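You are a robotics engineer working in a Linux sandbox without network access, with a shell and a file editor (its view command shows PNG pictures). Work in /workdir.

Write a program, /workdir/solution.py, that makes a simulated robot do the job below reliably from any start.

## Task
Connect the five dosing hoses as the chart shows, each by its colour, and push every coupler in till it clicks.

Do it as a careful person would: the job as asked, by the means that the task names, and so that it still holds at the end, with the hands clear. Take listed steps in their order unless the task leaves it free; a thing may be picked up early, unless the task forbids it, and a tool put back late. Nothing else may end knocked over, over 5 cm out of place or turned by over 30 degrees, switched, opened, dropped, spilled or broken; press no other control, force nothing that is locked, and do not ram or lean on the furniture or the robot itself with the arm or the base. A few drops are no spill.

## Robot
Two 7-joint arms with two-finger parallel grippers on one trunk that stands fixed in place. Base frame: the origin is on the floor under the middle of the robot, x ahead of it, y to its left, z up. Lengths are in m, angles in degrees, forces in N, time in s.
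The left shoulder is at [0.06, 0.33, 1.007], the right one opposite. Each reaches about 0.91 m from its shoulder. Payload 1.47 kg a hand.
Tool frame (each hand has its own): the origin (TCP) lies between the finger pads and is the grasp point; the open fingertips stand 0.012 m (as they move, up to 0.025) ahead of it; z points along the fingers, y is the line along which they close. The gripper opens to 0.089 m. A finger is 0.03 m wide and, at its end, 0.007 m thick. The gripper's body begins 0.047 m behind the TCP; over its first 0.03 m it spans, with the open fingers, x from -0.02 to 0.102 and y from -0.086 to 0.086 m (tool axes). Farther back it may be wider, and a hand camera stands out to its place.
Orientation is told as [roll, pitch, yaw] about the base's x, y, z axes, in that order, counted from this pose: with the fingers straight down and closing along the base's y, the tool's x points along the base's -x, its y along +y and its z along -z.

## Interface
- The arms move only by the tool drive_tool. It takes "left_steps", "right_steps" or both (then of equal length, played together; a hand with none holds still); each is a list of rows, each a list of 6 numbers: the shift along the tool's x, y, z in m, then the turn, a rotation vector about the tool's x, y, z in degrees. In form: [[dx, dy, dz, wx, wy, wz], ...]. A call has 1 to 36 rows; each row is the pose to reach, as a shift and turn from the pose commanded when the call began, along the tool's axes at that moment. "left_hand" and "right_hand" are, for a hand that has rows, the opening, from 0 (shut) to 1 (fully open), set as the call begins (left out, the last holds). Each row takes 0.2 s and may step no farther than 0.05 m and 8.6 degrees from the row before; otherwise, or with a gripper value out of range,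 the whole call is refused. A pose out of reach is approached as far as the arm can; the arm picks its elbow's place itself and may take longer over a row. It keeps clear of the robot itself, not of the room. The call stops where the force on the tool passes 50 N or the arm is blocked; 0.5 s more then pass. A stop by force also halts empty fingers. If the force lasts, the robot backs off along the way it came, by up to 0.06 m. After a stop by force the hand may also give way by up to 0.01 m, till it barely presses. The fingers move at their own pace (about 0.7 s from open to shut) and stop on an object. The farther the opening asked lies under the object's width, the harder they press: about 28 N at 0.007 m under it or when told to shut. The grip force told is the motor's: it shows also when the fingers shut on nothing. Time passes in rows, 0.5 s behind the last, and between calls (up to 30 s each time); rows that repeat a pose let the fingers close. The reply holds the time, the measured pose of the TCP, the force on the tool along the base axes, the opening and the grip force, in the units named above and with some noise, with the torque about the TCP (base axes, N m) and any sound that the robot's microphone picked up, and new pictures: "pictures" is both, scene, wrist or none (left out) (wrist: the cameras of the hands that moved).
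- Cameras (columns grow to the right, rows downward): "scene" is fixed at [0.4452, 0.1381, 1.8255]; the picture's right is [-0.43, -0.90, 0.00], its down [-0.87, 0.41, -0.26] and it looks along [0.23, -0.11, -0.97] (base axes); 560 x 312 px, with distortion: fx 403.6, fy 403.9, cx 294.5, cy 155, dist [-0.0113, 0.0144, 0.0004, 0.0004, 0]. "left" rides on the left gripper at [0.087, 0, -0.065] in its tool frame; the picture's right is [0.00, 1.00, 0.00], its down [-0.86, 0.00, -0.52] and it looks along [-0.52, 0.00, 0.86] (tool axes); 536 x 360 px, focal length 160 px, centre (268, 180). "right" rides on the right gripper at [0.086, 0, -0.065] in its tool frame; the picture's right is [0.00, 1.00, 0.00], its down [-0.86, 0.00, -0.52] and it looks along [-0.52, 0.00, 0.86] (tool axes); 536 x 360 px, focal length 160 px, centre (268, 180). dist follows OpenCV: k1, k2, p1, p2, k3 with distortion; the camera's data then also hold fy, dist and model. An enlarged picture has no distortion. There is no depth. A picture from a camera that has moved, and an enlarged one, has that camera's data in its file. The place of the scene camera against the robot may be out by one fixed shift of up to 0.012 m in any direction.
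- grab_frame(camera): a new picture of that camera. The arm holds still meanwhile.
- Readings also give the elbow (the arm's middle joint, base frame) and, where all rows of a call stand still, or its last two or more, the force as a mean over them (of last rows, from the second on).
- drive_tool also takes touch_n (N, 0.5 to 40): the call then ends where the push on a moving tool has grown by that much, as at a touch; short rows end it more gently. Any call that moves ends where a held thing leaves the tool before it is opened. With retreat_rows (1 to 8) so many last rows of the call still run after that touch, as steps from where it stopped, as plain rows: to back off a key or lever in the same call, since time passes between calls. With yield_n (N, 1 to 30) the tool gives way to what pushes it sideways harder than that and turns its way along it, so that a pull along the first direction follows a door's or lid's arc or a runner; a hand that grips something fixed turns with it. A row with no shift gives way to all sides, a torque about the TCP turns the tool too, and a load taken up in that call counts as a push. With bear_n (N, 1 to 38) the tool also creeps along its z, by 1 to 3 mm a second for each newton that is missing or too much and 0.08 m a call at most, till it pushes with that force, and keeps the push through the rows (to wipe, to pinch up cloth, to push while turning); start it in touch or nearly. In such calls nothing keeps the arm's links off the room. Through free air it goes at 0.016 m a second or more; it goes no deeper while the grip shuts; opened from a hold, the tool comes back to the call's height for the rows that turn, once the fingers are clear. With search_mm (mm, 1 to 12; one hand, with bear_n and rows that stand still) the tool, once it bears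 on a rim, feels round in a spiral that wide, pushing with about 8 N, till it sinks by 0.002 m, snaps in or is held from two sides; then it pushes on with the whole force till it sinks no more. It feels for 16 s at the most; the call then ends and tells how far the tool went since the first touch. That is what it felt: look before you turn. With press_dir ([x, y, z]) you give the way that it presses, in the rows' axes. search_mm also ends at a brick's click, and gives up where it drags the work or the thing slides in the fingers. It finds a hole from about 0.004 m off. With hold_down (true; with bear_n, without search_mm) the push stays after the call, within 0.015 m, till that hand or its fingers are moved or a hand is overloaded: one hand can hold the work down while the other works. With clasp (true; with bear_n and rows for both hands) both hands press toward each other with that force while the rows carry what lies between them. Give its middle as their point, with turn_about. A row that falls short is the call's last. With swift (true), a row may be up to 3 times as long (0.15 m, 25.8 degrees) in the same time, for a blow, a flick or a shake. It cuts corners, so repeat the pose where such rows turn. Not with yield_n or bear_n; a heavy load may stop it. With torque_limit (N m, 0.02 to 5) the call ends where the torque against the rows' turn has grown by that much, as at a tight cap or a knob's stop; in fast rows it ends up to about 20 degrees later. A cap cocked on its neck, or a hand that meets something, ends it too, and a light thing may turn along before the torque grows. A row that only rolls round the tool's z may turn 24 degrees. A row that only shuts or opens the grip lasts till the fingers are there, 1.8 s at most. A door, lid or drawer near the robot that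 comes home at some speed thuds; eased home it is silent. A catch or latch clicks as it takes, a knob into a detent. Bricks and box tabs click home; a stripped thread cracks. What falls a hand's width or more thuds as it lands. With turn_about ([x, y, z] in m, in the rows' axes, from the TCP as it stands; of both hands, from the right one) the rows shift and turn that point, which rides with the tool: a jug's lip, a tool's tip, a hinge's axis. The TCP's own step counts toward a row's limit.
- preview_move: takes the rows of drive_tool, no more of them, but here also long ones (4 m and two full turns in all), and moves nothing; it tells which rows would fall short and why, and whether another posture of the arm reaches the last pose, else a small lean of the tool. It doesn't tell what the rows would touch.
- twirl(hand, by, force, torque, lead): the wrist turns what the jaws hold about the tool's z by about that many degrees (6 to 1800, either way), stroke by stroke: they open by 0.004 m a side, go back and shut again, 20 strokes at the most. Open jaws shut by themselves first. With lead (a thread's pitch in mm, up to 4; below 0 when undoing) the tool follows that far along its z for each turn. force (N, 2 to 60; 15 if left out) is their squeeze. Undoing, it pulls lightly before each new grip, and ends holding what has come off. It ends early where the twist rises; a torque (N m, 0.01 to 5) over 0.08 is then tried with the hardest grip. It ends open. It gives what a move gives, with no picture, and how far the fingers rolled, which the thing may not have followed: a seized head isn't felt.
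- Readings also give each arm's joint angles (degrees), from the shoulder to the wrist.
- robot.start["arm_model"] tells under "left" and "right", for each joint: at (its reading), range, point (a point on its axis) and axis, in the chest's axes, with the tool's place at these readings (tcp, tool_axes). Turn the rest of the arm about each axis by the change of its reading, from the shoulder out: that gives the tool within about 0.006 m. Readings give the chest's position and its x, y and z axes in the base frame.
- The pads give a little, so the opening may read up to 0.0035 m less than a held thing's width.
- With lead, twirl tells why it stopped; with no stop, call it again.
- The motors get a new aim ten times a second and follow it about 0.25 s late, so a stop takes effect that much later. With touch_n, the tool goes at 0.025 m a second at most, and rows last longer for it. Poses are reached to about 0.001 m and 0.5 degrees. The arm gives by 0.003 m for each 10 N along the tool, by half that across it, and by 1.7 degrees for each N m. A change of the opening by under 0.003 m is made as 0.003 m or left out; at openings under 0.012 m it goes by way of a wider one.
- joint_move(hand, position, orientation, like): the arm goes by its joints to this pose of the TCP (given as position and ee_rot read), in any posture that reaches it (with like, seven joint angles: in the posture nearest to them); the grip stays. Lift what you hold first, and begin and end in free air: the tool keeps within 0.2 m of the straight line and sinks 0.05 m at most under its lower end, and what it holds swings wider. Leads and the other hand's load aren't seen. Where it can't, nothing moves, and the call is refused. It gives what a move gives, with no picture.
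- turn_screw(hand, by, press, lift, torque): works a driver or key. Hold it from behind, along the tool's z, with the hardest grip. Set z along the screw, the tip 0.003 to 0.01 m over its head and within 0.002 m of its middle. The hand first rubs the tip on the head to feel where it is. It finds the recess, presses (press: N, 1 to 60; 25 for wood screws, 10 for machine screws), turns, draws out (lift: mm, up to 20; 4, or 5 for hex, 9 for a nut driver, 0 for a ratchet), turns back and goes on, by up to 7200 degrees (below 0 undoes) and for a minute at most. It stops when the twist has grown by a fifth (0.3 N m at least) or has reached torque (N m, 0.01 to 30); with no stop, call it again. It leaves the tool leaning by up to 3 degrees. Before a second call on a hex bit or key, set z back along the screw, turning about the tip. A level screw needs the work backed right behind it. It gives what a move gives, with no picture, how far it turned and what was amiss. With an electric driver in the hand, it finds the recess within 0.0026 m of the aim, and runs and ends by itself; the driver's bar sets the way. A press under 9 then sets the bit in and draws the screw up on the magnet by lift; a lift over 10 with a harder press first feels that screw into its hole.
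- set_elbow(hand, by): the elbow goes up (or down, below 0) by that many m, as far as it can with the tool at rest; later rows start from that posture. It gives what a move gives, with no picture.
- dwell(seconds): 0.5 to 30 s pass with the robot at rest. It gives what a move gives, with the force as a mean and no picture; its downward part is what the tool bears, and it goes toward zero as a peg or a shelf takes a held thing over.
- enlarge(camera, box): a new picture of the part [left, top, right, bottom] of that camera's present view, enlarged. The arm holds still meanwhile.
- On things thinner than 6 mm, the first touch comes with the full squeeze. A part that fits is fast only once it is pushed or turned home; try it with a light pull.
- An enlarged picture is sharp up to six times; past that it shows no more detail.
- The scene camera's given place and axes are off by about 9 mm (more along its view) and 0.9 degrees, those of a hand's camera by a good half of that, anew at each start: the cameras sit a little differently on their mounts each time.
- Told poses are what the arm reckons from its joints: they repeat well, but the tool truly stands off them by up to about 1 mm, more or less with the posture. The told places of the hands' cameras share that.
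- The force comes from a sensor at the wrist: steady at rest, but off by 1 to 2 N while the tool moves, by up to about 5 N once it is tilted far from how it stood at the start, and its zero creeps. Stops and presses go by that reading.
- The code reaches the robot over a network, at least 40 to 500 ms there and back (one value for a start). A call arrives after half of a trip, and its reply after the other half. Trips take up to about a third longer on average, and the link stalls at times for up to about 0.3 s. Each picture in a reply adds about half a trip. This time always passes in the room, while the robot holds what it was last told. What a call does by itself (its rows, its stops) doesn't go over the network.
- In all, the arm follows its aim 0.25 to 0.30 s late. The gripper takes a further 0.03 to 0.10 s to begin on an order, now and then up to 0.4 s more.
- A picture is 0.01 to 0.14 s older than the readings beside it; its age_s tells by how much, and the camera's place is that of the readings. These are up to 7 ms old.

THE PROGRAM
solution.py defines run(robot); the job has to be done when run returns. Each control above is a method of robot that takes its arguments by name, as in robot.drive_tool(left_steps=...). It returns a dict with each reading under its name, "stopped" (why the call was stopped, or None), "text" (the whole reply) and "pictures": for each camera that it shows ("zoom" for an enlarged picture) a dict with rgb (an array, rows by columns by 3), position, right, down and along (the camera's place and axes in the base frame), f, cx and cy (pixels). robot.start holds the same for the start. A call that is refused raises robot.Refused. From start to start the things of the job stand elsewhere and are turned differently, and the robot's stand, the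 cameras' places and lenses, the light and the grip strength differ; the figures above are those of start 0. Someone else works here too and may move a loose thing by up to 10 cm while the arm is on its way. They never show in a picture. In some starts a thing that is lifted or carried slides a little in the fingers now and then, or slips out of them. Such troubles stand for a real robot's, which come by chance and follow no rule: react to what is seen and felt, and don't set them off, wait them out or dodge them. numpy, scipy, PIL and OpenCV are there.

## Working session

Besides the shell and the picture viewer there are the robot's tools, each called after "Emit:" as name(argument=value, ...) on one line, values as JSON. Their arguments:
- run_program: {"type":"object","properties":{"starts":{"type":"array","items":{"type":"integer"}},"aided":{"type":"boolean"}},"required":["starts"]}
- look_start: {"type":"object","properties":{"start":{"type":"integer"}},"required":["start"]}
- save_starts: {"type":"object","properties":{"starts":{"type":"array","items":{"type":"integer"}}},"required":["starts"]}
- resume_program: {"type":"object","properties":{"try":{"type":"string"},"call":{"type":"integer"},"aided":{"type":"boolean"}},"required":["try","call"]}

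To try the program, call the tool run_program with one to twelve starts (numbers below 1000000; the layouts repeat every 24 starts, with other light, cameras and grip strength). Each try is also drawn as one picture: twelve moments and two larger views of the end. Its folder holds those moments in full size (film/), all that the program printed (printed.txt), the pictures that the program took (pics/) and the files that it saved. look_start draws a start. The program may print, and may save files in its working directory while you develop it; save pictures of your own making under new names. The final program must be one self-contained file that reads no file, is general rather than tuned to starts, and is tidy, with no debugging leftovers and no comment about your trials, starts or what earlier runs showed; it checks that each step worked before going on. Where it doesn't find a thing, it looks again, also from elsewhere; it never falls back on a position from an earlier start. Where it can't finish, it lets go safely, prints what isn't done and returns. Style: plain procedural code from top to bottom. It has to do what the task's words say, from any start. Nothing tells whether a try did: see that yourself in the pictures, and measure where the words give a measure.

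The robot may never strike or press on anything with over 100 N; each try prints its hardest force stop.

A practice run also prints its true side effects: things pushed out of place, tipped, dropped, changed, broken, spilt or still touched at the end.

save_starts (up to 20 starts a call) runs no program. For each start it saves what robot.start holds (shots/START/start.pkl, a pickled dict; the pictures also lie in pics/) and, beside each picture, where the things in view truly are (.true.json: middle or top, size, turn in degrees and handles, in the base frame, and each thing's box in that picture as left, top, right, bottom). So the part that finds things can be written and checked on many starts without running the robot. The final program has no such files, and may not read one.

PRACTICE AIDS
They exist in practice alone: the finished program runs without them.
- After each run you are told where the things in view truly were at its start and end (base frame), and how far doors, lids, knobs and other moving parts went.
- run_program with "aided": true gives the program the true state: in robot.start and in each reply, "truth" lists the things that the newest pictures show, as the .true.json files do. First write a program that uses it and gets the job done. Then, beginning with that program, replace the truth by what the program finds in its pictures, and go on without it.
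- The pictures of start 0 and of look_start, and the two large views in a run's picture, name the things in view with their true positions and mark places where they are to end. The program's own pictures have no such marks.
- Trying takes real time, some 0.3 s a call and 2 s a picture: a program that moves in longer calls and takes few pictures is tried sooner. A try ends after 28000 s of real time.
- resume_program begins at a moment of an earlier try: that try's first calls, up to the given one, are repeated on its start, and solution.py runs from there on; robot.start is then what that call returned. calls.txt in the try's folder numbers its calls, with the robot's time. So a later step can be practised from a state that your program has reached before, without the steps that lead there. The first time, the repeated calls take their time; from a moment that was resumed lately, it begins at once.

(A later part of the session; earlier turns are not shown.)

Emit:
run_program(starts=[48,49,50,53,59,60,61,64,65,67,69,70], aided=true)

```text
start 48: the program ran to its end; ended at 617 s after 413 calls; force stops 0; side effects: none; picture: runs/023_start48/film.png
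truly, at the start (base frame, m): blue dosing hose middle [0.605, 0.061, 0.744]; blue coupler middle [0.601, 0.324, 0.748], turned -29.0 degrees; blue coupler middle [0.609, -0.202, 0.748], turned -26.0 degrees; green dosing hose middle [0.652, -0.264, 0.744]; green coupler middle [0.662, -0.116, 0.748], turned -31.0 degrees; green coupler middle [0.641, -0.411, 0.748], turned -16.0 degrees; red dosing hose middle [0.587, -0.198, 0.744]; red coupler middle [0.578, 0.015, 0.748], turned 6.0 degrees; red coupler middle [0.596, -0.411, 0.748], turned 2.0 degrees; yellow dosing hose middle [0.644, 0.201, 0.744]; yellow coupler middle [0.627, 0.433, 0.748], turned 17.0 degrees; yellow coupler middle [0.662, -0.032, 0.748], turned 34.0 degrees; purple dosing hose middle [0.571, 0.265, 0.744]; purple coupler middle [0.578, 0.438, 0.748], turned -19.0 degrees; purple coupler middle [0.565, 0.092, 0.748], turned -18.0 degrees
truly, at the end (base frame, m): blue dosing hose middle [0.747, 0.072, 0.972]; blue coupler middle [0.727, 0.257, 0.91], turned -6.0 degrees; blue coupler middle [0.726, -0.034, 0.823], turned 107.0 degrees; green dosing hose middle [0.733, -0.365, 0.891]; green coupler middle [0.73, -0.328, 0.798], turned 31.0 degrees; green coupler middle [0.73, -0.415, 0.823], turned 180.0 degrees; red dosing hose middle [0.732, -0.091, 0.899]; red coupler middle [0.726, 0.054, 0.823], turned -17.0 degrees; red coupler middle [0.73, -0.222, 0.798], turned 114.0 degrees; yellow dosing hose middle [0.749, 0.249, 0.964]; yellow coupler middle [0.757, 0.403, 0.909], turned 5.0 degrees; yellow coupler middle [0.727, 0.126, 0.823], turned 152.0 degrees; purple dosing hose middle [0.732, -0.197, 0.896]; purple coupler middle [0.726, -0.106, 0.823], turned 43.0 degrees; purple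 coupler middle [0.73, -0.275, 0.798], turned -174.0 degrees; cutlery polisher stop button middle [0.564, 0.62, 0.77], slid to -0.0 (shut 0.0, open 0.004)
truly, parts that move: cutlery polisher stop button slides from 0 (shut) to 4 (open) mm: -0 at the start, -0 to -0 on the way, -0 at the end; cutlery polisher start button slides from 0 (shut) to 4 (open) mm: -0 at the start, -0 to -0 on the way, -0 at the end
yellow hose: the left hand met something: stopped in row 8 (left hand)
blue hose: the left hand met something: stopped in row 7 (left hand): 
All five hoses are connected.

start 49: the program ran to its end; ended at 589 s after 378 calls; force stops 0; side effects: none; picture: runs/023_start49/film.png
truly, at the start (base frame, m): blue dosing hose middle [0.614, -0.013, 0.744]; blue coupler middle [0.615, 0.251, 0.748], turned -30.0 degrees; blue coupler middle [0.612, -0.275, 0.748], turned -27.0 degrees; green dosing hose middle [0.649, -0.271, 0.744]; green coupler middle [0.661, -0.124, 0.748], turned -32.0 degrees; green coupler middle [0.635, -0.418, 0.748], turned -17.0 degrees; red dosing hose middle [0.555, -0.197, 0.744]; red coupler middle [0.555, 0.016, 0.748], turned 3.0 degrees; red coupler middle [0.556, -0.41, 0.748], turned 0.0 degrees; yellow dosing hose middle [0.642, 0.183, 0.744]; yellow coupler middle [0.645, 0.416, 0.748], turned 12.0 degrees; yellow coupler middle [0.64, -0.05, 0.748], turned 29.0 degrees; purple dosing hose middle [0.578, 0.27, 0.744]; purple coupler middle [0.578, 0.443, 0.748], turned -23.0 degrees; purple coupler middle [0.578, 0.097, 0.748], turned -24.0 degrees; rinse aid jerrycan middle [0.743, 0.254, 0.823], turned -79.0 degrees
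truly, at the end (base frame, m): blue dosing hose middle [0.72, 0.084, 0.983]; blue coupler middle [0.702, 0.246, 0.909], turned -31.0 degrees; blue coupler middle [0.726, -0.034, 0.823], turned 170.0 degrees; green dosing hose middle [0.735, -0.366, 0.891]; green coupler middle [0.73, -0.328, 0.798], turned 32.0 degrees; green coupler middle [0.73, -0.415, 0.823], turned 176.0 degrees; red dosing hose middle [0.729, -0.092, 0.899]; red coupler middle [0.726, 0.054, 0.823], turned -16.0 degrees; red coupler middle [0.73, -0.222, 0.798], turned 114.0 degrees; yellow dosing hose middle [0.736, 0.242, 0.968]; yellow coupler middle [0.731, 0.392, 0.909], turned -20.0 degrees; yellow coupler middle [0.727, 0.126, 0.823], turned -161.0 degrees; purple dosing hose middle [0.735, -0.196, 0.895]; purple coupler middle [0.726, -0.106, 0.823], turned 46.0 degrees; purple coupler middle [0.73, -0.275, 0.798], turned 177.0 degrees; cutlery polisher stop button middle [0.564, 0.62, 0.77], slid to -0.0 (shut 0.0, open 0.004)
truly, parts that move: cutlery polisher stop button slides from 0 (shut) to 4 (open) mm: -0 at the start, -0 to -0 on the way, -0 at the end
All five hoses are connected.

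start 50: the program ran to its end; ended at 663 s after 417 calls; force stops 0; side effects: none; picture: runs/023_start50/film.png
truly, at the start (base frame, m): blue dosing hose middle [0.602, -0.014, 0.744]; blue coupler middle [0.602, 0.249, 0.748], turned -30.0 degrees; blue coupler middle [0.601, -0.277, 0.748], turned -27.0 degrees; green dosing hose middle [0.641, -0.313, 0.744]; green coupler middle [0.646, -0.165, 0.748], turned -30.0 degrees; green coupler middle [0.634, -0.46, 0.748], turned -15.0 degrees; red dosing hose middle [0.57, -0.26, 0.744]; red coupler middle [0.572, -0.047, 0.748], turned 3.0 degrees; red coupler middle [0.567, -0.473, 0.748], turned -1.0 degrees; yellow dosing hose middle [0.626, 0.156, 0.744]; yellow coupler middle [0.621, 0.389, 0.748], turned 14.0 degrees; yellow coupler middle [0.632, -0.077, 0.748], turned 31.0 degrees; purple dosing hose middle [0.568, 0.204, 0.744]; purple coupler middle [0.577, 0.376, 0.748], turned -19.0 degrees; purple coupler middle [0.56, 0.031, 0.748], turned -19.0 degrees; detergent jerrycan middle [0.767, 0.343, 0.823], turned -86.0 degrees
truly, at the end (base frame, m): blue dosing hose middle [0.738, 0.049, 0.977]; blue coupler middle [0.784, 0.211, 0.909], turned -5.0 degrees; blue coupler middle [0.726, -0.084, 0.823], turned 104.0 degrees; green dosing hose middle [0.735, -0.416, 0.891]; green coupler middle [0.73, -0.378, 0.798], turned 28.0 degrees; green coupler middle [0.73, -0.465, 0.823], turned 170.0 degrees; red dosing hose middle [0.73, -0.141, 0.899]; red coupler middle [0.726, 0.003, 0.823], turned -25.0 degrees; red coupler middle [0.73, -0.272, 0.798], turned 126.0 degrees; yellow dosing hose middle [0.742, 0.189, 0.966]; yellow coupler middle [0.725, 0.339, 0.909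], turned -9.0 degrees; yellow coupler middle [0.726, 0.076, 0.823], turned 161.0 degrees; purple dosing hose middle [0.73, -0.247, 0.896]; purple coupler middle [0.726, -0.156, 0.823], turned 40.0 degrees; purple coupler middle [0.73, -0.325, 0.798], turned -180.0 degrees
truly, parts that move: cutlery polisher stop button slides from 0 (shut) to 4 (open) mm: -0 at the start, -0 to -0 on the way, -0 at the end
blue hose: the blue coupler has slid in the fingers
All five hoses are connected.

start 53: the program ran to its end; ended at 630 s after 369 calls; force stops 0; side effects: none; picture: runs/023_start53/film.png
truly, at the start (base frame, m): blue dosing hose middle [0.614, -0.103, 0.744]; blue coupler middle [0.607, 0.16, 0.748], turned -28.0 degrees; blue coupler middle [0.62, -0.366, 0.748], turned -26.0 degrees; green dosing hose middle [0.643, -0.315, 0.744]; green coupler middle [0.647, -0.167, 0.748], turned -29.0 degrees; green coupler middle [0.638, -0.463, 0.748], turned -14.0 degrees; red dosing hose middle [0.578, -0.247, 0.744]; red coupler middle [0.566, -0.034, 0.748], turned 7.0 degrees; red coupler middle [0.59, -0.459, 0.748], turned 3.0 degrees; yellow dosing hose middle [0.625, 0.173, 0.744]; yellow coupler middle [0.617, 0.406, 0.748], turned 15.0 degrees; yellow coupler middle [0.634, -0.06, 0.748], turned 31.0 degrees; purple dosing hose middle [0.567, 0.225, 0.744]; purple coupler middle [0.573, 0.398, 0.748], turned -19.0 degrees; purple coupler middle [0.561, 0.052, 0.748], turned -18.0 degrees
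truly, at the end (base frame, m): blue dosing hose middle [0.735, 0.046, 0.98]; blue coupler middle [0.733, 0.215, 0.909], turned -5.0 degrees; blue coupler middle [0.726, -0.084, 0.823], turned 143.0 degrees; green dosing hose middle [0.734, -0.415, 0.891]; green coupler middle [0.73, -0.378, 0.798], turned 26.0 degrees; green coupler middle [0.73, -0.465, 0.823], turned 173.0 degrees; red dosing hose middle [0.732, -0.141, 0.899]; red coupler middle [0.726, 0.004, 0.823], turned -21.0 degrees; red coupler middle [0.73, -0.272, 0.798], turned 121.0 degrees; yellow dosing hose middle [0.74, 0.19, 0.967]; yellow coupler middle [0.742, 0.339, 0.909], turned -1.0 degrees; yellow coupler middle [0.727, 0.076, 0.823], turned 145.0 degrees; purple dosing hose middle [0.731, -0.246, 0.896]; purple coupler middle [0.726, -0.156, 0.823], turned 41.0 degrees; purple coupler middle [0.73, -0.325, 0.798], turned -177.0 degrees; cutlery polisher stop button middle [0.564, 0.57, 0.77], slid to -0.0 (shut 0.0, open 0.004)
truly, parts that move: cutlery polisher stop button slides from 0 (shut) to 4 (open) mm: -0 at the start, -0 to -0 on the way, -0 at the end
All five hoses are connected.

start 59: the program ran to its end; ended at 720 s after 422 calls; force stops 0; side effects: none; picture: runs/023_start59/film.png
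truly, at the start (base frame, m): blue dosing hose middle [0.667, 0.033, 0.744]; blue coupler middle [0.691, 0.295, 0.748], turned 18.0 degrees; blue coupler middle [0.67, -0.229, 0.748], turned 39.0 degrees; green dosing hose middle [0.668, -0.293, 0.744]; green coupler middle [0.648, -0.146, 0.748], turned 14.0 degrees; green coupler middle [0.695, -0.439, 0.748], turned 27.0 degrees; red dosing hose middle [0.577, -0.231, 0.744]; red coupler middle [0.574, -0.018, 0.748], turned 4.0 degrees; red coupler middle [0.58, -0.444, 0.748], turned 1.0 degrees; yellow dosing hose middle [0.631, 0.231, 0.744]; yellow coupler middle [0.623, 0.463, 0.748], turned 15.0 degrees; yellow coupler middle [0.639, -0.002, 0.748], turned 32.0 degrees; purple dosing hose middle [0.566, 0.275, 0.744]; purple coupler middle [0.57, 0.448, 0.748], turned -18.0 degrees; purple coupler middle [0.563, 0.102, 0.748], turned -17.0 degrees
truly, at the end (base frame, m): blue dosing hose middle [0.751, 0.095, 0.979]; blue coupler middle [0.759, 0.266, 0.909], turned -6.0 degrees; blue coupler middle [0.727, -0.034, 0.823], turned 118.0 degrees; green dosing hose middle [0.734, -0.366, 0.891]; green coupler middle [0.73, -0.328, 0.798], turned 32.0 degrees; green coupler middle [0.73, -0.415, 0.823], turned 175.0 degrees; red dosing hose middle [0.732, -0.091, 0.899]; red coupler middle [0.726, 0.054, 0.823], turned -50.0 degrees; red coupler middle [0.73, -0.222, 0.798], turned 154.0 degrees; yellow dosing hose middle [0.738, 0.247, 0.964]; yellow coupler middle [0.752, 0.403, 0.909], turned -25.0 degrees; yellow coupler middle [0.726, 0.126, 0.823], turned 134.0 degrees; purple dosing hose middle [0.73, -0.196, 0.895]; purple coupler middle [0.725, -0.106, 0.823], turned 47.0 degrees; purple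 coupler middle [0.73, -0.275, 0.798], turned -179.0 degrees
truly, parts that move: cutlery polisher stop button slides from 0 (shut) to 4 (open) mm: -0 at the start, -0 to -0 on the way, -0 at the end
All five hoses are connected.

start 60: the program ran to its end; ended at 587 s after 405 calls; force stops 0; side effects: none; picture: runs/023_start60/film.png
truly, at the start (base frame, m): blue dosing hose middle [0.607, 0.037, 0.744]; blue coupler middle [0.611, 0.3, 0.748], turned -31.0 degrees; blue coupler middle [0.601, -0.226, 0.748], turned -28.0 degrees; green dosing hose middle [0.654, -0.164, 0.744]; green coupler middle [0.663, -0.016, 0.748], turned -31.0 degrees; green coupler middle [0.643, -0.311, 0.748], turned -16.0 degrees; red dosing hose middle [0.575, -0.11, 0.744]; red coupler middle [0.577, 0.103, 0.748], turned 3.0 degrees; red coupler middle [0.572, -0.323, 0.748], turned -1.0 degrees; yellow dosing hose middle [0.644, 0.334, 0.744]; yellow coupler middle [0.638, 0.566, 0.748], turned 15.0 degrees; yellow coupler middle [0.651, 0.101, 0.748], turned 31.0 degrees; purple dosing hose middle [0.574, 0.379, 0.744]; purple coupler middle [0.58, 0.552, 0.748], turned -19.0 degrees; purple coupler middle [0.569, 0.207, 0.748], turned -18.0 degrees
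truly, at the end (base frame, m): blue dosing hose middle [0.738, 0.193, 0.98]; blue coupler middle [0.738, 0.36, 0.909], turned 0.0 degrees; blue coupler middle [0.726, 0.066, 0.823], turned 118.0 degrees; green dosing hose middle [0.734, -0.266, 0.891]; green coupler middle [0.73, -0.228, 0.798], turned 33.0 degrees; green coupler middle [0.73, -0.315, 0.823], turned -178.0 degrees; red dosing hose middle [0.732, 0.01, 0.899]; red coupler middle [0.726, 0.154, 0.823], turned -38.0 degrees; red coupler middle [0.73, -0.122, 0.798], turned 164.0 degrees; yellow dosing hose middle [0.747, 0.34, 0.967]; yellow coupler middle [0.757, 0.489, 0.909], turned 7.0 degrees; yellow coupler middle [0.726, 0.226, 0.823], turned 143.0 degrees; purple dosing hose middle [0.732, -0.096, 0.896]; purple coupler middle [0.726, -0.006, 0.823], turned 49.0 degrees; purple coupler middle [0.73, -0.175, 0.798], turned -170.0 degrees; cutlery polisher stop button middle [0.564, 0.72, 0.77], slid to -0.0 (shut 0.0, open 0.004)
truly, parts that move: cutlery polisher stop button slides from 0 (shut) to 4 (open) mm: -0 at the start, -0 to -0 on the way, -0 at the end
red hose: the left arm met something: stopped (left hand): the held th
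All five hoses are connected.

start 61: the program ran to its end; ended at 614 s after 405 calls; force stops 0; side effects: none; picture: runs/023_start61/film.png
truly, at the start (base frame, m): blue dosing hose middle [0.613, 0.01, 0.744]; blue coupler middle [0.613, 0.273, 0.748], turned -34.0 degrees; blue coupler middle [0.613, -0.253, 0.748], turned -31.0 degrees; green dosing hose middle [0.671, -0.294, 0.744]; green coupler middle [0.658, -0.146, 0.748], turned -22.0 degrees; green coupler middle [0.683, -0.441, 0.748], turned -7.0 degrees; red dosing hose middle [0.569, -0.226, 0.744]; red coupler middle [0.561, -0.014, 0.748], turned 5.0 degrees; red coupler middle [0.576, -0.439, 0.748], turned 2.0 degrees; yellow dosing hose middle [0.64, 0.204, 0.744]; yellow coupler middle [0.621, 0.436, 0.748], turned 18.0 degrees; yellow coupler middle [0.66, -0.029, 0.748], turned 34.0 degrees; purple dosing hose middle [0.583, 0.288, 0.744]; purple coupler middle [0.583, 0.461, 0.748], turned -17.0 degrees; purple coupler middle [0.582, 0.115, 0.748], turned -16.0 degrees; rinse aid jerrycan middle [0.754, 0.261, 0.823], turned -89.0 degrees
truly, at the end (base frame, m): blue dosing hose middle [0.729, 0.093, 0.981]; blue coupler middle [0.713, 0.261, 0.909], turned -13.0 degrees; blue coupler middle [0.726, -0.034, 0.823], turned 170.0 degrees; green dosing hose middle [0.734, -0.365, 0.891]; green coupler middle [0.73, -0.328, 0.798], turned 18.0 degrees; green coupler middle [0.73, -0.415, 0.823], turned -151.0 degrees; red dosing hose middle [0.731, -0.091, 0.899]; red coupler middle [0.726, 0.054, 0.823], turned -15.0 degrees; red coupler middle [0.731, -0.222, 0.798], turned 120.0 degrees; yellow dosing hose middle [0.748, 0.249, 0.964]; yellow coupler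 middle [0.759, 0.403, 0.909], turned 5.0 degrees; yellow coupler middle [0.727, 0.126, 0.823], turned 147.0 degrees; purple dosing hose middle [0.737, -0.196, 0.896]; purple coupler middle [0.727, -0.106, 0.823], turned 45.0 degrees; purple coupler middle [0.73, -0.275, 0.798], turned -151.0 degrees; cutlery polisher stop button middle [0.564, 0.62, 0.77], slid to -0.0 (shut 0.0, open 0.004)
truly, parts that move: cutlery polisher stop button slides from 0 (shut) to 4 (open) mm: -0 at the start, -0 to -0 on the way, -0 at the end
All five hoses are connected.

start 64: the program ran to its end; ended at 624 s after 428 calls; force stops 0; side effects: none; picture: runs/023_start64/film.png
truly, at the start (base frame, m): blue dosing hose middle [0.6, 0.037, 0.744]; blue coupler middle [0.599, 0.301, 0.748], turned -30.0 degrees; blue coupler middle [0.599, -0.225, 0.748], turned -27.0 degrees; green dosing hose middle [0.668, -0.243, 0.744]; green coupler middle [0.651, -0.096, 0.748], turned -21.0 degrees; green coupler middle [0.684, -0.39, 0.748], turned -6.0 degrees; red dosing hose middle [0.579, -0.224, 0.744]; red coupler middle [0.581, -0.011, 0.748], turned 3.0 degrees; red coupler middle [0.578, -0.437, 0.748], turned -1.0 degrees; yellow dosing hose middle [0.623, 0.233, 0.744]; yellow coupler middle [0.617, 0.466, 0.748], turned 15.0 degrees; yellow coupler middle [0.629, 0.0, 0.748], turned 31.0 degrees; purple dosing hose middle [0.569, 0.286, 0.744]; purple coupler middle [0.577, 0.459, 0.748], turned -19.0 degrees; purple coupler middle [0.563, 0.113, 0.748], turned -18.0 degrees; rinse aid jerrycan middle [0.767, 0.275, 0.823], turned -90.0 degrees
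truly, at the end (base frame, m): blue dosing hose middle [0.731, 0.101, 0.977]; blue coupler middle [0.725, 0.275, 0.909], turned -6.0 degrees; blue coupler middle [0.726, -0.034, 0.823], turned 121.0 degrees; green dosing hose middle [0.735, -0.365, 0.891]; green coupler middle [0.73, -0.328, 0.798], turned 28.0 degrees; green coupler middle [0.73, -0.416, 0.823], turned -163.0 degrees; red dosing hose middle [0.732, -0.091, 0.899]; red coupler middle [0.726, 0.054, 0.823], turned -16.0 degrees; red coupler middle [0.73, -0.222, 0.798], turned 121.0 degrees; yellow dosing hose middle [0.73, 0.249, 0.965]; yellow coupler middle [0.72, 0.403, 0.909], turned -19.0 degrees; yellow coupler middle [0.726, 0.126, 0.823], turned 172.0 degrees; purple dosing hose middle [0.731, -0.196, 0.896]; purple coupler middle [0.726, -0.106, 0.823], turned 44.0 degrees; purple coupler middle [0.73, -0.275, 0.798], turned -178.0 degrees
truly, parts that move: cutlery polisher stop button slides from 0 (shut) to 4 (open) mm: -0 at the start, -0 to -0 on the way, -0 at the end; cutlery polisher start button slides from 0 (shut) to 4 (open) mm: -0 at the start, -0 to -0 on the way, -0 at the end
green hose: the green coupler has slid in the fingers
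yellow hose: the fingers met something beside the yellow coupler
All five hoses are connected.

start 65: the program ran to its end; ended at 725 s after 446 calls; force stops 0; side effects: none; picture: runs/023_start65/film.png
truly, at the start (base frame, m): blue dosing hose middle [0.62, 0.054, 0.744]; blue coupler middle [0.649, 0.314, 0.753], turned 3.0 degrees; blue coupler middle [0.617, -0.208, 0.748], turned 178.0 degrees; green dosing hose middle [0.645, -0.221, 0.744]; green coupler middle [0.643, -0.073, 0.748], turned -25.0 degrees; green coupler middle [0.646, -0.369, 0.748], turned -12.0 degrees; red dosing hose middle [0.56, -0.166, 0.744]; red coupler middle [0.562, 0.047, 0.748], turned 3.0 degrees; red coupler middle [0.559, -0.379, 0.748], turned -1.0 degrees; yellow dosing hose middle [0.657, 0.276, 0.744]; yellow coupler middle [0.66, 0.509, 0.748], turned 13.0 degrees; yellow coupler middle [0.659, 0.043, 0.748], turned 59.0 degrees; purple dosing hose middle [0.587, 0.324, 0.744]; purple coupler middle [0.612, 0.495, 0.748], turned -1.0 degrees; purple coupler middle [0.578, 0.152, 0.748], turned 31.0 degrees; rinse aid jerrycan middle [0.744, 0.316, 0.823], turned -94.0 degrees
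truly, at the end (base frame, m): blue dosing hose middle [0.724, 0.148, 0.978]; blue coupler middle [0.703, 0.319, 0.909], turned 0.0 degrees; blue coupler middle [0.726, 0.016, 0.823], turned 129.0 degrees; green dosing hose middle [0.732, -0.315, 0.891]; green coupler middle [0.73, -0.278, 0.798], turned 34.0 degrees; green coupler middle [0.73, -0.366, 0.823], turned -157.0 degrees; red dosing hose middle [0.728, -0.042, 0.899]; red coupler middle [0.726, 0.104, 0.823], turned -16.0 degrees; red coupler middle [0.73, -0.172, 0.798], turned 127.0 degrees; yellow dosing hose middle [0.76, 0.299, 0.965]; yellow coupler middle [0.773, 0.443, 0.909], turned 100.0 degrees; yellow coupler middle [0.726, 0.176, 0.823], turned -156.0 degrees; purple dosing hose middle [0.734, -0.144, 0.895]; purple coupler middle [0.726, -0.056, 0.823], turned 44.0 degrees; purple coupler middle [0.73, -0.225, 0.798], turned -153.0 degrees; cutlery polisher stop button middle [0.564, 0.67, 0.77], slid to -0.0 (shut 0.0, open 0.004)
truly, parts that move: cutlery polisher stop button slides from 0 (shut) to 4 (open) mm: -0 at the start, -0 to -0 on the way, -0 at the end
purple hose: the coupler did not come up with the fingers
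All five hoses are connected.

start 67: the program ran to its end; ended at 1501 s after 1225 calls; force stops 0; side effects: dose blue hose is still touched; picture: runs/023_start67/film.png
truly, at the start (base frame, m): blue dosing hose middle [0.613, -0.006, 0.744]; blue coupler middle [0.602, 0.257, 0.748], turned -27.0 degrees; blue coupler middle [0.623, -0.268, 0.748], turned -25.0 degrees; green dosing hose middle [0.659, -0.297, 0.744]; green coupler middle [0.641, -0.151, 0.748], turned -20.0 degrees; green coupler middle [0.676, -0.444, 0.748], turned -5.0 degrees; red dosing hose middle [0.6, -0.221, 0.744]; red coupler middle [0.584, -0.008, 0.748], turned 8.0 degrees; red coupler middle [0.616, -0.433, 0.748], turned 4.0 degrees; yellow dosing hose middle [0.645, 0.216, 0.744]; yellow coupler middle [0.639, 0.449, 0.748], turned 15.0 degrees; yellow coupler middle [0.652, -0.017, 0.748], turned 31.0 degrees; purple dosing hose middle [0.562, 0.281, 0.744]; purple coupler middle [0.556, 0.454, 0.748], turned -15.0 degrees; purple coupler middle [0.567, 0.108, 0.748], turned -14.0 degrees; rinse aid jerrycan middle [0.75, 0.258, 0.823], turned -89.0 degrees
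truly, at the end (base frame, m): blue dosing hose middle [0.689, 0.135, 0.836]; blue coupler middle [0.581, 0.336, 0.75], turned 40.0 degrees; blue coupler middle [0.726, -0.034, 0.823], turned -176.0 degrees; green dosing hose middle [0.734, -0.366, 0.891]; green coupler middle [0.73, -0.328, 0.798], turned 24.0 degrees; green coupler middle [0.73, -0.416, 0.823], turned -162.0 degrees; red dosing hose middle [0.611, -0.159, 0.744]; red coupler middle [0.61, 0.054, 0.748], turned 28.0 degrees; red coupler middle [0.612, -0.372, 0.748], turned 27.0 degrees; yellow dosing hose middle [0.682, 0.265, 0.858]; yellow coupler middle [0.63, 0.451, 0.753], turned 10.0 degrees; yellow coupler middle [0.726, 0.126, 0.823], turned -149.0 degrees; purple dosing hose middle [0.734, -0.196, 0.895]; purple coupler middle [0.726, -0.106, 0.823], turned 46.0 degrees; purple coupler middle [0.73, -0.275, 0.798], turned 180.0 degrees; rinse aid jerrycan middle [0.75, 0.258, 0.823], turned -89.0 degrees
truly, parts that move: cutlery polisher stop button slides from 0 (shut) to 4 (open) mm: -0 at the start, -0 to -0 on the way, -0 at the end
yellow hose: the yellow coupler no longer lies where it was
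yellow hose: the yellow coupler no longer lies where it was
yellow hose: the yellow coupler no longer lies where it was
yellow hose: the yellow coupler no longer lies where it was
yellow hose: the yellow coupler no longer lies where it was
yellow hose: no clear way for the left arm
yellow hose: the yellow coupler no longer lies where it was
yellow hose: the yellow coupler no longer lies where it was
blue hose: the blue coupler no longer lies where it was
blue hose: the blue coupler no longer lies where it was
blue hose: the blue coupler no longer lies where it was
blue hose: the blue coupler no longer lies where it was
blue hose: the blue coupler no longer lies where it was
blue hose: the blue coupler no longer lies where it was
blue hose: the blue coupler no longer lies where it was
blue hose: the blue coupler no longer lies where it was
red hose: the red coupler no longer lies where it was
red hose: the red coupler no longer lies where it was
red hose: the red coupler no longer lies where it was
red hose: the red coupler no longer lies where it was
red hose: the red coupler no longer lies where it was
red hose: the red coupler no longer lies where it was
yellow hose: the yellow coupler no longer lies where it was
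yellow hose: the yellow coupler no longer lies where it was
yellow hose: the yellow coupler no longer lies where it was
yellow hose: the yellow coupler no longer lies where it was
yellow hose: the yellow coupler no longer lies where it was
yellow hose: the yellow coupler no longer lies where it was
yellow hose: the yellow coupler no longer lies where it was
yellow hose: the yellow coupler no longer lies where it was
yellow hose: the yellow coupler no longer lies where it was
blue hose: the blue coupler no longer lies where it was
blue hose: the blue coupler no longer lies where it was
TIME LIMIT

start 69: the program ran to its end; ended at 563 s after 390 calls; force stops 0; side effects: none; picture: runs/023_start69/film.png
truly, at the start (base frame, m): blue dosing hose middle [0.617, -0.082, 0.744]; blue coupler middle [0.614, 0.181, 0.748], turned -29.0 degrees; blue coupler middle [0.619, -0.345, 0.748], turned -26.0 degrees; green dosing hose middle [0.672, -0.358, 0.744]; green coupler middle [0.65, -0.212, 0.748], turned 28.0 degrees; green coupler middle [0.693, -0.505, 0.748], turned 16.0 degrees; red dosing hose middle [0.572, -0.312, 0.744]; red coupler middle [0.586, -0.1, 0.748], turned 0.0 degrees; red coupler middle [0.558, -0.525, 0.748], turned -4.0 degrees; yellow dosing hose middle [0.643, 0.118, 0.744]; yellow coupler middle [0.635, 0.35, 0.748], turned 15.0 degrees; yellow coupler middle [0.652, -0.115, 0.748], turned 31.0 degrees; purple dosing hose middle [0.586, 0.177, 0.744]; purple coupler middle [0.597, 0.35, 0.748], turned -20.0 degrees; purple coupler middle [0.575, 0.005, 0.748], turned -20.0 degrees
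truly, at the end (base frame, m): blue dosing hose middle [0.731, -0.007, 0.981]; blue coupler middle [0.719, 0.16, 0.909], turned -10.0 degrees; blue coupler middle [0.727, -0.134, 0.823], turned 160.0 degrees; green dosing hose middle [0.736, -0.466, 0.891]; green coupler middle [0.731, -0.428, 0.798], turned 27.0 degrees; green coupler middle [0.73, -0.516, 0.823], turned 174.0 degrees; red dosing hose middle [0.729, -0.19, 0.899]; red coupler middle [0.726, -0.046, 0.823], turned 15.0 degrees; red coupler middle [0.73, -0.322, 0.798], turned 91.0 degrees; yellow dosing hose middle [0.755, 0.145, 0.965]; yellow coupler middle [0.776, 0.296, 0.909], turned 0.0 degrees; yellow coupler middle [0.726, 0.026, 0.823], turned 150.0 degrees; purple dosing hose middle [0.735, -0.296, 0.895]; purple coupler middle [0.726, -0.206, 0.823], turned 42.0 degrees; purple coupler middle [0.73, -0.375, 0.798], turned -179.0 degrees; cutlery polisher lid middle [0.754, 0.658, 0.889], turned to -0.0 degrees (shut 0.0, open 97.0)
truly, parts that move: cutlery polisher stop button slides from 0 (shut) to 4 (open) mm: -0 at the start, -0 to -0 on the way, -0 at the end; cutlery polisher lid turns from 0 (shut) to 97 (open) degrees: -0 at the start, -0 to -0 on the way, -0 at the end
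All five hoses are connected.

start 70: the program ran to its end; ended at 646 s after 433 calls; force stops 0; side effects: none; picture: runs/023_start70/film.png
truly, at the start (base frame, m): blue dosing hose middle [0.606, 0.044, 0.744]; blue coupler middle [0.607, 0.307, 0.748], turned -30.0 degrees; blue coupler middle [0.605, -0.219, 0.748], turned -27.0 degrees; green dosing hose middle [0.669, -0.276, 0.744]; green coupler middle [0.652, -0.129, 0.748], turned -21.0 degrees; green coupler middle [0.684, -0.424, 0.748], turned -6.0 degrees; red dosing hose middle [0.579, -0.211, 0.744]; red coupler middle [0.576, 0.002, 0.748], turned 4.0 degrees; red coupler middle [0.582, -0.424, 0.748], turned 1.0 degrees; yellow dosing hose middle [0.662, 0.196, 0.744]; yellow coupler middle [0.672, 0.428, 0.748], turned 10.0 degrees; yellow coupler middle [0.652, -0.037, 0.748], turned 24.0 degrees; purple dosing hose middle [0.592, 0.257, 0.744]; purple coupler middle [0.605, 0.429, 0.748], turned -21.0 degrees; purple coupler middle [0.58, 0.084, 0.748], turned -20.0 degrees
truly, at the end (base frame, m): blue dosing hose middle [0.744, 0.093, 0.983]; blue coupler middle [0.742, 0.251, 0.909], turned 32.0 degrees; blue coupler middle [0.726, -0.034, 0.823], turned -165.0 degrees; green dosing hose middle [0.735, -0.366, 0.891]; green coupler middle [0.73, -0.328, 0.798], turned 31.0 degrees; green coupler middle [0.73, -0.415, 0.823], turned 175.0 degrees; red dosing hose middle [0.731, -0.091, 0.899]; red coupler middle [0.726, 0.054, 0.823], turned -17.0 degrees; red coupler middle [0.731, -0.222, 0.798], turned 110.0 degrees; yellow dosing hose middle [0.754, 0.24, 0.966]; yellow coupler middle [0.772, 0.39, 0.909], turned -2.0 degrees; yellow coupler middle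 [0.726, 0.126, 0.823], turned 140.0 degrees; purple dosing hose middle [0.735, -0.196, 0.895]; purple coupler middle [0.727, -0.106, 0.823], turned 45.0 degrees; purple coupler middle [0.73, -0.275, 0.798], turned 179.0 degrees
truly, parts that move: cutlery polisher stop button slides from 0 (shut) to 4 (open) mm: -0 at the start, -0 to -0 on the way, -0 at the end
blue hose: the blue coupler is not between the fingers
All five hoses are connected.
```

```bash
cd /workdir; grep "survey" runs/023_start67/log.txt | cut -c1-600; grep "measure\|refit\|held\|=== END\|!!!\|socket" runs/023_start67/log.txt | cut -c1-170 | head -70
```

```text
  59.5 survey [ 0.7299 -0.4161  0.7415] [0.7652 0.4016 0.8975 0.7058 0.2616 0.8975] {'left': array([-0.0213,  0.0187,  0.0202,  0.0728,  0.063 ,  0.0117]), 'right': array([ 0.0015,  0.0045, -0.0058, -0.0032, -0.0015,  0.004 ])} {'yellow': np.float64(0.4100938110403035), 'blue': np.float64(0.47053240592383433), 'red': np.float64(0.370905522696449), 'purple': np.float64(0.2951302610881554), 'green': np.float64(0.24884408262155777)} {'yellow': [0, 2], 'blue': [1, 4], 'red': [3, 6], 'purple': [5, 7], 'green': [8, 9]}
  59.5 === END green [] [[0.64, -0.154, 0.753], [0.675, -0.446, 0.75]]
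  67.7   measure green [ 0.6751 -0.4452  0.748 ] [ 0.12 -0.99  0.01] edges 33 match 0.91 err [-0.9 -1.2 -0. ] tilt 90/90
  74.9   refit moved [ 0.2  0.5 -1.1] turned 0.5 edges 38 match 0.88 err [-0.7 -0.7  0.3] tilt 90/90
  82.5   held [-0.0106 -0.0002  0.0249] lean 2.3 moved [-1.8 -0.2  2.6] short 0.0086 edges 30 match 0.87 err [ 0.1 -2.4 -1.6] tilt 91/90
  89.8   socket 9 [ 0.7294 -0.4157  0.811 ] [-0.5  0.4 -0.8]
  89.8   held [-0.0084  0.0009  0.024 ] lean 2.9 moved [ 2.2  1.1 -0.9] short 0.0064 edges 29 match 0.75 err [-0.  -0.6  0.1] tilt 12/12
  96.9 #66 drive r {'bear_n': 10, 'search_mm': 5} [0.7055, -0.4144, 0.8374] [-39  69  32 112 -23 -74 -26]  F [-2.8, -3.9, -3.6] gap 0.0167 stopped in row 3 (right hand): 
 108.2 === END green [9] [[0.665, -0.227, 0.761], [0.675, -0.445, 0.749]]
 114.2   measure green [ 0.6779 -0.2457  0.7645] [-0.17  0.49 -0.86] edges 37 match 0.87 err [-1.1 -0.7  0.5] tilt 31/31
 122.3   refit moved [0.3 0.1 0.4] turned 0.5 edges 35 match 0.87 err [-0.9 -0.6  0.9] tilt 31/31
 130.0   held [-0.0082  0.0004  0.0237] lean 16.4 moved [0.4 0.4 0. ] short 0.0062 edges 27 match 0.48 err [-0.5 -0.6  0.6] tilt 29/29
 135.2   socket 8 [ 0.7292 -0.3289  0.7862] [-0.9  0.1 -0.6]
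 135.2   held [-0.0083  0.0009  0.0241] lean 16.5 moved [-0.1  0.5  0.4] short 0.0063 edges 28 match 0.57 err [-0.2 -0.9 -0. ] tilt 0/1
 151.5 === END yellow [8, 9] [[0.649, 0.443, 0.745], [0.652, -0.013, 0.749]]
 177.1   measure yellow [0.642  0.4489 0.7403] [-0.03  1.   -0.05] edges 22 match 0.79 err [ 3.  -0.1 -7.7] tilt 87/90
 184.9   measure yellow [ 0.6507 -0.018   0.7485] [ 0.03 -1.    0.01] edges 34 match 0.89 err [-1.3 -1.   0.5] tilt 91/90
 191.4   refit moved [ 0.1  1.1 -0.3] turned 0.8 edges 37 match 0.87 err [-1.2  0.1  1.1] tilt 89/90
 198.9   held [-0.0106 -0.0001  0.0241] lean 2.8 moved [-1.7 -0.1  2.4] short 0.0086 edges 28 match 0.80 err [-0.4 -1.4 -0.3] tilt 90/90
 206.4   socket 2 [0.7258 0.1251 0.8106] [-1.1  0.2 -1.2]
 206.4   held [-0.01    0.0012  0.0244] lean 2.5 moved [0.6 1.3 0.4] short 0.0080 edges 31 match 0.72 err [ 0.8 -0.7 -1. ] tilt 12/12
 214.0 #149 drive r {'bear_n': 10, 'search_mm': 5} [0.7023, 0.1214, 0.8377] [ 50  90  -1  43  52 -54 -33]  F [-2.4, -4.2, -3.9] gap 0.0167 stopped in row 3 (right hand): 
 227.9 === END yellow [2, 8, 9] [[0.649, 0.444, 0.761], [0.651, -0.018, 0.749]]
 251.1   measure yellow [0.6348 0.45   0.7466] [-0.1   0.92 -0.39] edges 24 match 0.71 err [ 4.8 -1.  -6.4] tilt 67/69
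 261.8   refit moved [ 2.5 -1.8 -0.8] turned 2.3 edges 11 match 0.31 err [ 7.2 -2.8 -7.3] tilt 69/69
 261.8 !!! yellow hose: the yellow coupler no longer lies where it was
 261.8 === END yellow [2, 8, 9] [[0.635, 0.45, 0.747], [0.651, -0.018, 0.749]]
 284.0   measure yellow [0.6324 0.4572 0.7445] [-0.12  0.91 -0.4 ] edges 26 match 0.72 err [ 2.4  6.2 -8.5] tilt 66/69
 290.0   refit moved [3.7 1.1 0.2] turned 1.4 edges 11 match 0.38 err [ 6.1  7.3 -8.3] tilt 66/69
 290.0 !!! yellow hose: the yellow coupler no longer lies where it was
 290.0 === END yellow [2, 8, 9] [[0.632, 0.457, 0.745], [0.651, -0.018, 0.749]]
 310.6   measure yellow [0.6322 0.457  0.7449] [-0.12  0.91 -0.41] edges 25 match 0.72 err [ 2.2  6.  -8.1] tilt 66/69
 317.2   refit moved [-0.1 -2.   0.2] turned 0.7 edges 7 match 0.32 err [ 2.1  4.  -7.9] tilt 67/69
 317.2 !!! yellow hose: the yellow coupler no longer lies where it was
 317.2 === END yellow [2, 8, 9] [[0.632, 0.457, 0.745], [0.651, -0.018, 0.749]]
 338.8   measure yellow [0.6324 0.4574 0.744 ] [-0.12  0.91 -0.4 ] edges 27 match 0.72 err [ 2.4  6.4 -9. ] tilt 66/69
 349.0   refit moved [2.2 0.1 0. ] turned 2.2 edges 20 match 0.22 err [ 4.6  6.5 -9. ] tilt 66/69
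 349.0 !!! yellow hose: the yellow coupler no longer lies where it was
 349.0 === END yellow [2, 8, 9] [[0.632, 0.457, 0.744], [0.651, -0.018, 0.749]]
 373.2   measure yellow [0.6323 0.4568 0.7444] [-0.12  0.91 -0.4 ] edges 27 match 0.73 err [ 2.3  5.8 -8.6] tilt 66/69
 379.1   refit moved [-2.7  0.2 -0.2] turned 1.1 edges 9 match 0.22 err [-0.4  5.9 -8.8] tilt 66/69
 379.1 !!! yellow hose: the yellow coupler no longer lies where it was
 379.1 === END yellow [2, 8, 9] [[0.632, 0.457, 0.744], [0.651, -0.018, 0.749]]
 399.0   measure yellow [0.6315 0.4563 0.7471] [-0.11  0.9  -0.41] edges 24 match 0.69 err [ 1.5  5.3 -5.9] tilt 66/69
 404.4 !!! yellow hose: no clear way for the left arm
 404.4 === END yellow [2, 8, 9] [[0.632, 0.456, 0.747], [0.651, -0.018, 0.749]]
 423.3   measure yellow [0.6325 0.4575 0.7431] [-0.13  0.91 -0.39] edges 27 match 0.71 err [ 2.5  6.5 -9.9] tilt 67/69
 431.7   refit moved [ 3.  -1.7  0.2] turned 3.3 edges 16 match 0.25 err [ 5.5  4.8 -9.7] tilt 68/69
 431.7 !!! yellow hose: the yellow coupler no longer lies where it was
 431.7 === END yellow [2, 8, 9] [[0.633, 0.457, 0.743], [0.651, -0.018, 0.749]]
 453.2   measure yellow [0.6323 0.4572 0.7443] [-0.12  0.91 -0.4 ] edges 26 match 0.72 err [ 2.3  6.2 -8.7] tilt 66/69
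 458.4   refit moved [-0.  -1.7  0.4] turned 2.8 edges 9 match 0.31 err [ 2.2  4.6 -8.3] tilt 68/69
 458.4 !!! yellow hose: the yellow coupler no longer lies where it was
 458.4 === END blue [2, 8, 9] [[0.611, 0.248, 0.75], [0.622, -0.268, 0.747]]
 480.8   measure blue [0.6041 0.259  0.7423] [ 0.04 -1.    0.04] edges 23 match 0.68 err [ 2.1  2.  -5.7] tilt 92/90
 486.3   refit moved [-5.6  1.  -0.6] turned 1.2 edges 8 match 0.22 err [-3.5  3.   0.9] tilt 91/90
 486.3 !!! blue hose: the blue coupler no longer lies where it was
 486.3 === END blue [2, 8, 9] [[0.604, 0.259, 0.749], [0.622, -0.268, 0.747]]
 508.2   measure blue [0.6042 0.2586 0.7431] [ 0.03 -1.    0.06] edges 22 match 0.69 err [ 2.2  1.6 -4.9] tilt 94/90
 515.4   refit moved [-2.  -0.9  0.1] turned 0.3 edges 6 match 0.17 err [0.1 0.7 1.6] tilt 90/90
 515.4 !!! blue hose: the blue coupler no longer lies where it was
 515.4 === END blue [2, 8, 9] [[0.604, 0.259, 0.749], [0.622, -0.268, 0.747]]
 536.8   measure blue [0.6043 0.2591 0.7438] [ 0.06 -1.    0.01] edges 21 match 0.66 err [ 2.3  2.1 -4.2] tilt 90/90
 567.3   measure blue [ 0.6215 -0.2692  0.749 ] [ 0.03 -1.    0.01] edges 35 match 0.91 err [-1.5 -1.2  1. ] tilt 91/90
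 574.0   refit moved [ 0.5  0.7 -1. ] turned 0.1 edges 42 match 0.90 err [-1.  -0.5  0.4] tilt 90/90
 582.4   held [-0.0108 -0.0016  0.0263] lean 9.9 moved [-1.7 -1.6  2.8] short 0.0091 edges 27 match 0.77 err [-1.2 -1.9 -0.6] tilt 91/90
 589.2   socket 4 [ 0.7254 -0.0348  0.8107] [-1.2  0.2 -1.1]
 589.2   held [-0.0096  0.      0.0256] lean 9.9 moved [ 1.2  1.6 -0.7] short 0.0078 edges 33 match 0.76 err [ 0.3 -0.1 -1.2] tilt 12/12
 606.4 === END blue [2, 4, 8, 9] [[0.581, 0.313, 0.761], [0.622, -0.269, 0.749]]
 627.6   measure blue [0.565  0.322  0.7551] [-0.3  0.9 -0.3] edges 26 match 0.82 err [-0.  -1.   5.1] tilt 72/80
 633.5   refit moved [ 0.7 -1.2 -0.1] turned 3.3 edges 8 match 0.17 err [ 0.7 -2.2  5. ] tilt 75/80
```

```bash
cd /workdir; head -50 runs/023_start67/log.txt | cut -c1-170; ls runs/023_start67/pics | head -40; cat dev/lib.py; cat runs/023_start67/pics/$(ls runs/023_start67/pics | grep json | sed -n 8p) | head -c 700
```

```text
   0.0 #1 joint l  [0.3797, 0.5203, 1.06] [-30 -33   0 136   0  62   0] dq 0 F [-0.3, -0.2, 0.0] gap 0.0889  
   3.7 #2 joint r  [0.6206, -0.1399, 0.9996] [ 18  24   1  81   0  76 -95] dq 0 F [0.1, 0.1, -0.1] gap 0.0889  
   5.5 #3 grab_frame 
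   5.5 #4 joint r  [0.62, -0.1798, 1.0002] [16 21 -2 84  1 75 85] dq 1 F [0.0, -0.2, 0.0] gap 0.0889  
  10.2 #5 grab_frame 
  10.2 #6 joint r  [0.6598, -0.17, 1.0195] [ 12  10   3 105  -1  40   1] dq 3 F [-0.2, -1.5, -1.0] gap 0.0889  
  13.0 #7 grab_frame 
  13.0 #8 joint r  [0.6298, -0.1553, 0.9894] [ 16   4   0 134  -1  -8   1] dq 1 F [-0.3, -2.5, -2.0] gap 0.0889  
  15.1 #9 joint r  [0.6152, -0.1473, 0.9743] [ 17   9   1 142   0 -31   0] dq 0 F [-0.3, -3.1, -2.9] gap 0.0889  
  16.5 #10 drive r  [0.5996, -0.1406, 0.9607] [ 18  18   2 145   0 -55   0]  F [-0.4, -3.7, -3.7] gap 0.0889  
  17.8 #11 grab_frame 
  17.8 #12 joint r  [0.5997, -0.0964, 0.9812] [ 20  16   4 142   1 -50  -2] dq 3 F [-0.1, -4.1, -3.4] gap 0.0889  
  19.7 #13 grab_frame 
  19.7 #14 enlarge [224, 47, 427, 183]
  19.7 #15 joint r  [0.4898, -0.3086, 1.0205] [  0 -34   4 161   4   6  -4] dq 3 F [-1.2, -2.3, -1.1] gap 0.0889  
  22.5 #16 joint r  [0.3795, -0.52, 1.0599] [-31 -33   0 136   0  62   0] dq 0 F [-0.8, -0.5, 0.3] gap 0.0889  
  24.6 #17 joint l  [0.6197, 0.0936, 1.0] [ 21  27   2  75  -1  78 -95] dq 2 F [0.1, 0.1, 0.0] gap 0.0889  
  27.5 #18 grab_frame 
  27.5 #19 joint l  [0.6196, 0.1339, 0.9998] [22 24 -3 80  1 76 84] dq 3 F [-0.1, -0.2, 0.4] gap 0.0889  
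  32.1 #20 grab_frame 
  32.1 #21 joint l  [0.6603, 0.1236, 1.0201] [ 16  13   3 101  -1  41   1] dq 3 F [-0.2, 0.2, 0.5] gap 0.0889  
  35.0 #22 grab_frame 
  35.0 #23 joint l  [0.5998, 0.0946, 0.9592] [ 23  20   1 142   0 -53   0] dq 0 F [0.5, -0.4, 1.8] gap 0.0889  
  38.0 #24 grab_frame 
  38.0 #25 joint l  [0.63, 0.324, 1.0416] [  1   0  -1 114   0  41   0] dq 0 F [-0.3, -0.2, 0.5] gap 0.0889  
  42.5 #26 grab_frame 
  42.5 #27 joint l  [0.5595, 0.3035, 1.0417] [  2 -14   0 128   0  40   0] dq 0 F [0.1, -0.6, 0.6] gap 0.0889  
  44.2 #28 grab_frame 
  44.2 #29 joint l  [0.6102, 0.2033, 1.041] [  7  -1   6 115   0  41  -1] dq 5 F [0.2, -0.5, 0.7] gap 0.0889  
  45.9 #30 grab_frame 
  45.9 #31 joint l  [0.6095, 0.4244, 1.0415] [ -4  -2  -6 116   0  41   0] dq 5 F [-0.2, -0.3, 0.1] gap 0.0889  
  47.6 #32 grab_frame 
  47.6 #33 joint l  [0.5192, 0.384, 1.0417] [ -7 -21   0 135   0  41   0] dq 0 F [-0.6, -0.4, 0.8] gap 0.0889  
  49.2 #34 grab_frame 
  49.2 #35 joint l  [0.6695, 0.2852, 1.0413] [ -1   8   6 104  -1  43   1] dq 5 F [-0.2, -0.4, 0.6] gap 0.0889  
  51.8 #36 grab_frame 
  51.8 #37 joint l  [0.5301, 0.2643, 0.9218] [  8  -8   0 142   0  24   0] dq 0 F [-0.4, -0.4, 0.6] gap 0.0889  
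  56.7 #38 grab_frame 
  56.7 #39 enlarge [133, 53, 286, 155]
  56.7 #40 joint l  [0.6394, 0.3739, 0.9809] [  1   7  -6 113   1  40  -1] dq 5 F [-0.4, -0.3, 0.4] gap 0.0889  
  59.5 #41 grab_frame 
  59.5 #42 enlarge [214, 118, 367, 220]
  59.5 survey [ 0.7299 -0.4161  0.7415] [0.7652 0.4016 0.8975 0.7058 0.2616 0.8975] {'left': array([-0.0213,  0.0187,  0.0202,  0.0728,  0.063 ,  0.0117]), 'right': array
  59.5 === END green [] [[0.64, -0.154, 0.753], [0.675, -0.446, 0.75]]
  59.5 #43 joint l  [0.3808, 0.5198, 1.0598] [-31 -33   0 136   0  62   0] dq 0 F [-0.1, -0.6, 0.2] gap 0.0889  
  63.0 #44 joint r  [0.5055, -0.5163, 0.8495] [-26   3   3 147  -3   4   2] dq 3 F [-1.3, -0.8, 0.3] gap 0.0889  
  65.1 #45 grab_frame 
  65.1 #46 enlarge [80, 44, 233, 146]
  65.1 #47 joint r  [0.5642, -0.3767, 0.9089] [-17  -1  12 136   0  22   0] dq 11 F [-0.6, -1.1, -0.1] gap 0.0889  
  67.7 #48 grab_frame 
000_left.json
000_left.png
000_right.json
000_right.png
000_scene.json
000_scene.png
004_right.json
004_right.png
006_right.json
006_right.png
009_right.json
009_right.png
013_right.json
013_right.png
016_right.json
016_right.png
017_zoom.json
017_zoom.png
022_left.json
022_left.png
024_left.json
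024_left.png
027_left.json
027_left.png
029_left.json
029_left.png
032_left.json
032_left.png
034_left.json
034_left.png
036_left.json
036_left.png
039_left.json
039_left.png
041_left.json
041_left.png
043_left.json
043_left.png
046_left.json
046_left.png
for _f in ('a_head','b_move','c_see','d_task','e_act','f_run'):
    import os
    if os.path.exists(f'/workdir/src/{_f}.py'): exec(compile(open(f'/workdir/src/{_f}.py').read(),f'/workdir/src/{_f}.py','exec'))
import pickle,time,json,glob,sys
np.set_printoptions(precision=4,suppress=True,linewidth=200)
def truth0(st):
    T={}
    for f in glob.glob(f'/workdir/shots/{st%24}/pics/*.true.json'):
        for t in json.load(open(f))['things']: T[(t['name'],tuple(t.get('centre',[])))]=t
    return list(T.values())
def loadpic(path,cast=None):
    d=json.load(open(path+'.json')); d={k:(np.array(v) if isinstance(v,list) else v) for k,v in d.items()}
    d['rgb']=cv2.imread(path+'.png')[:,:,::-1].copy(); d['cast']=colour_cast(d['rgb']) if cast is None else cast; return d
def draw(view,fit,s=2):
    im=cv2.resize(view['rgb'][:,:,::-1],None,fx=s,fy=s,interpolation=cv2.INTER_CUBIC)
    cs,_=cv2.findContours(cv2.resize(view['mask'].astype(np.uint8),None,fx=s,fy=s,interpolation=0),cv2.RETR_LIST,cv2.CHAIN_APPROX_NONE)
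    cv2.drawContours(im,cs,-1,(255,255,255),1)
    for part,c in ((BODY,(255,0,255)),(FERRULE,(255,255,0)),(NOSE,(0,160,255))):
        p=((project(view,fit['centre']+part@fit['axes'].T)+0.5)*s-0.5)
        cv2.polylines(im,[cv2.convexHull(np.round(p*8).astype(np.int32))],True,c,1,shift=3)
    cv2.putText(im,'%.2f'%likeness(view,fit['centre'],fit['axes']),(3,14),0,0.5,(0,255,255))
    return im
def grid(ims,cols,out):
    ims=list(ims)
    while len(ims)%cols: ims.append(np.zeros_like(ims[0]))
    cv2.imwrite(out,np.vstack([np.hstack(ims[i:i+cols]) for i in range(0,len(ims),cols)]))
def loaddata(run):
    def un(v):
        if isinstance(v,dict): return {k:(cv2.imdecode(x,1) if k=='rgb' else un(x)) for k,x in v.items()}
        if isinstance(v,list): return [un(x) for x in v]
        return v
    return un(pickle.load(open(f'/workdir/runs/{run}/data.pkl','rb')))
def restore(d):
    S.clear(); S.update(d['state'])
{"position": [0.5668, -0.1101, 1.0836], "right": [0.3976, -0.9176, 0.0026], "down": [-0.694, -0.3025, -0.6533], "along": [0.6002, 0.2579, -0.7571], "f": 159.8, "cx": 268.0, "cy": 180.0, "age_s": 0.024}
```

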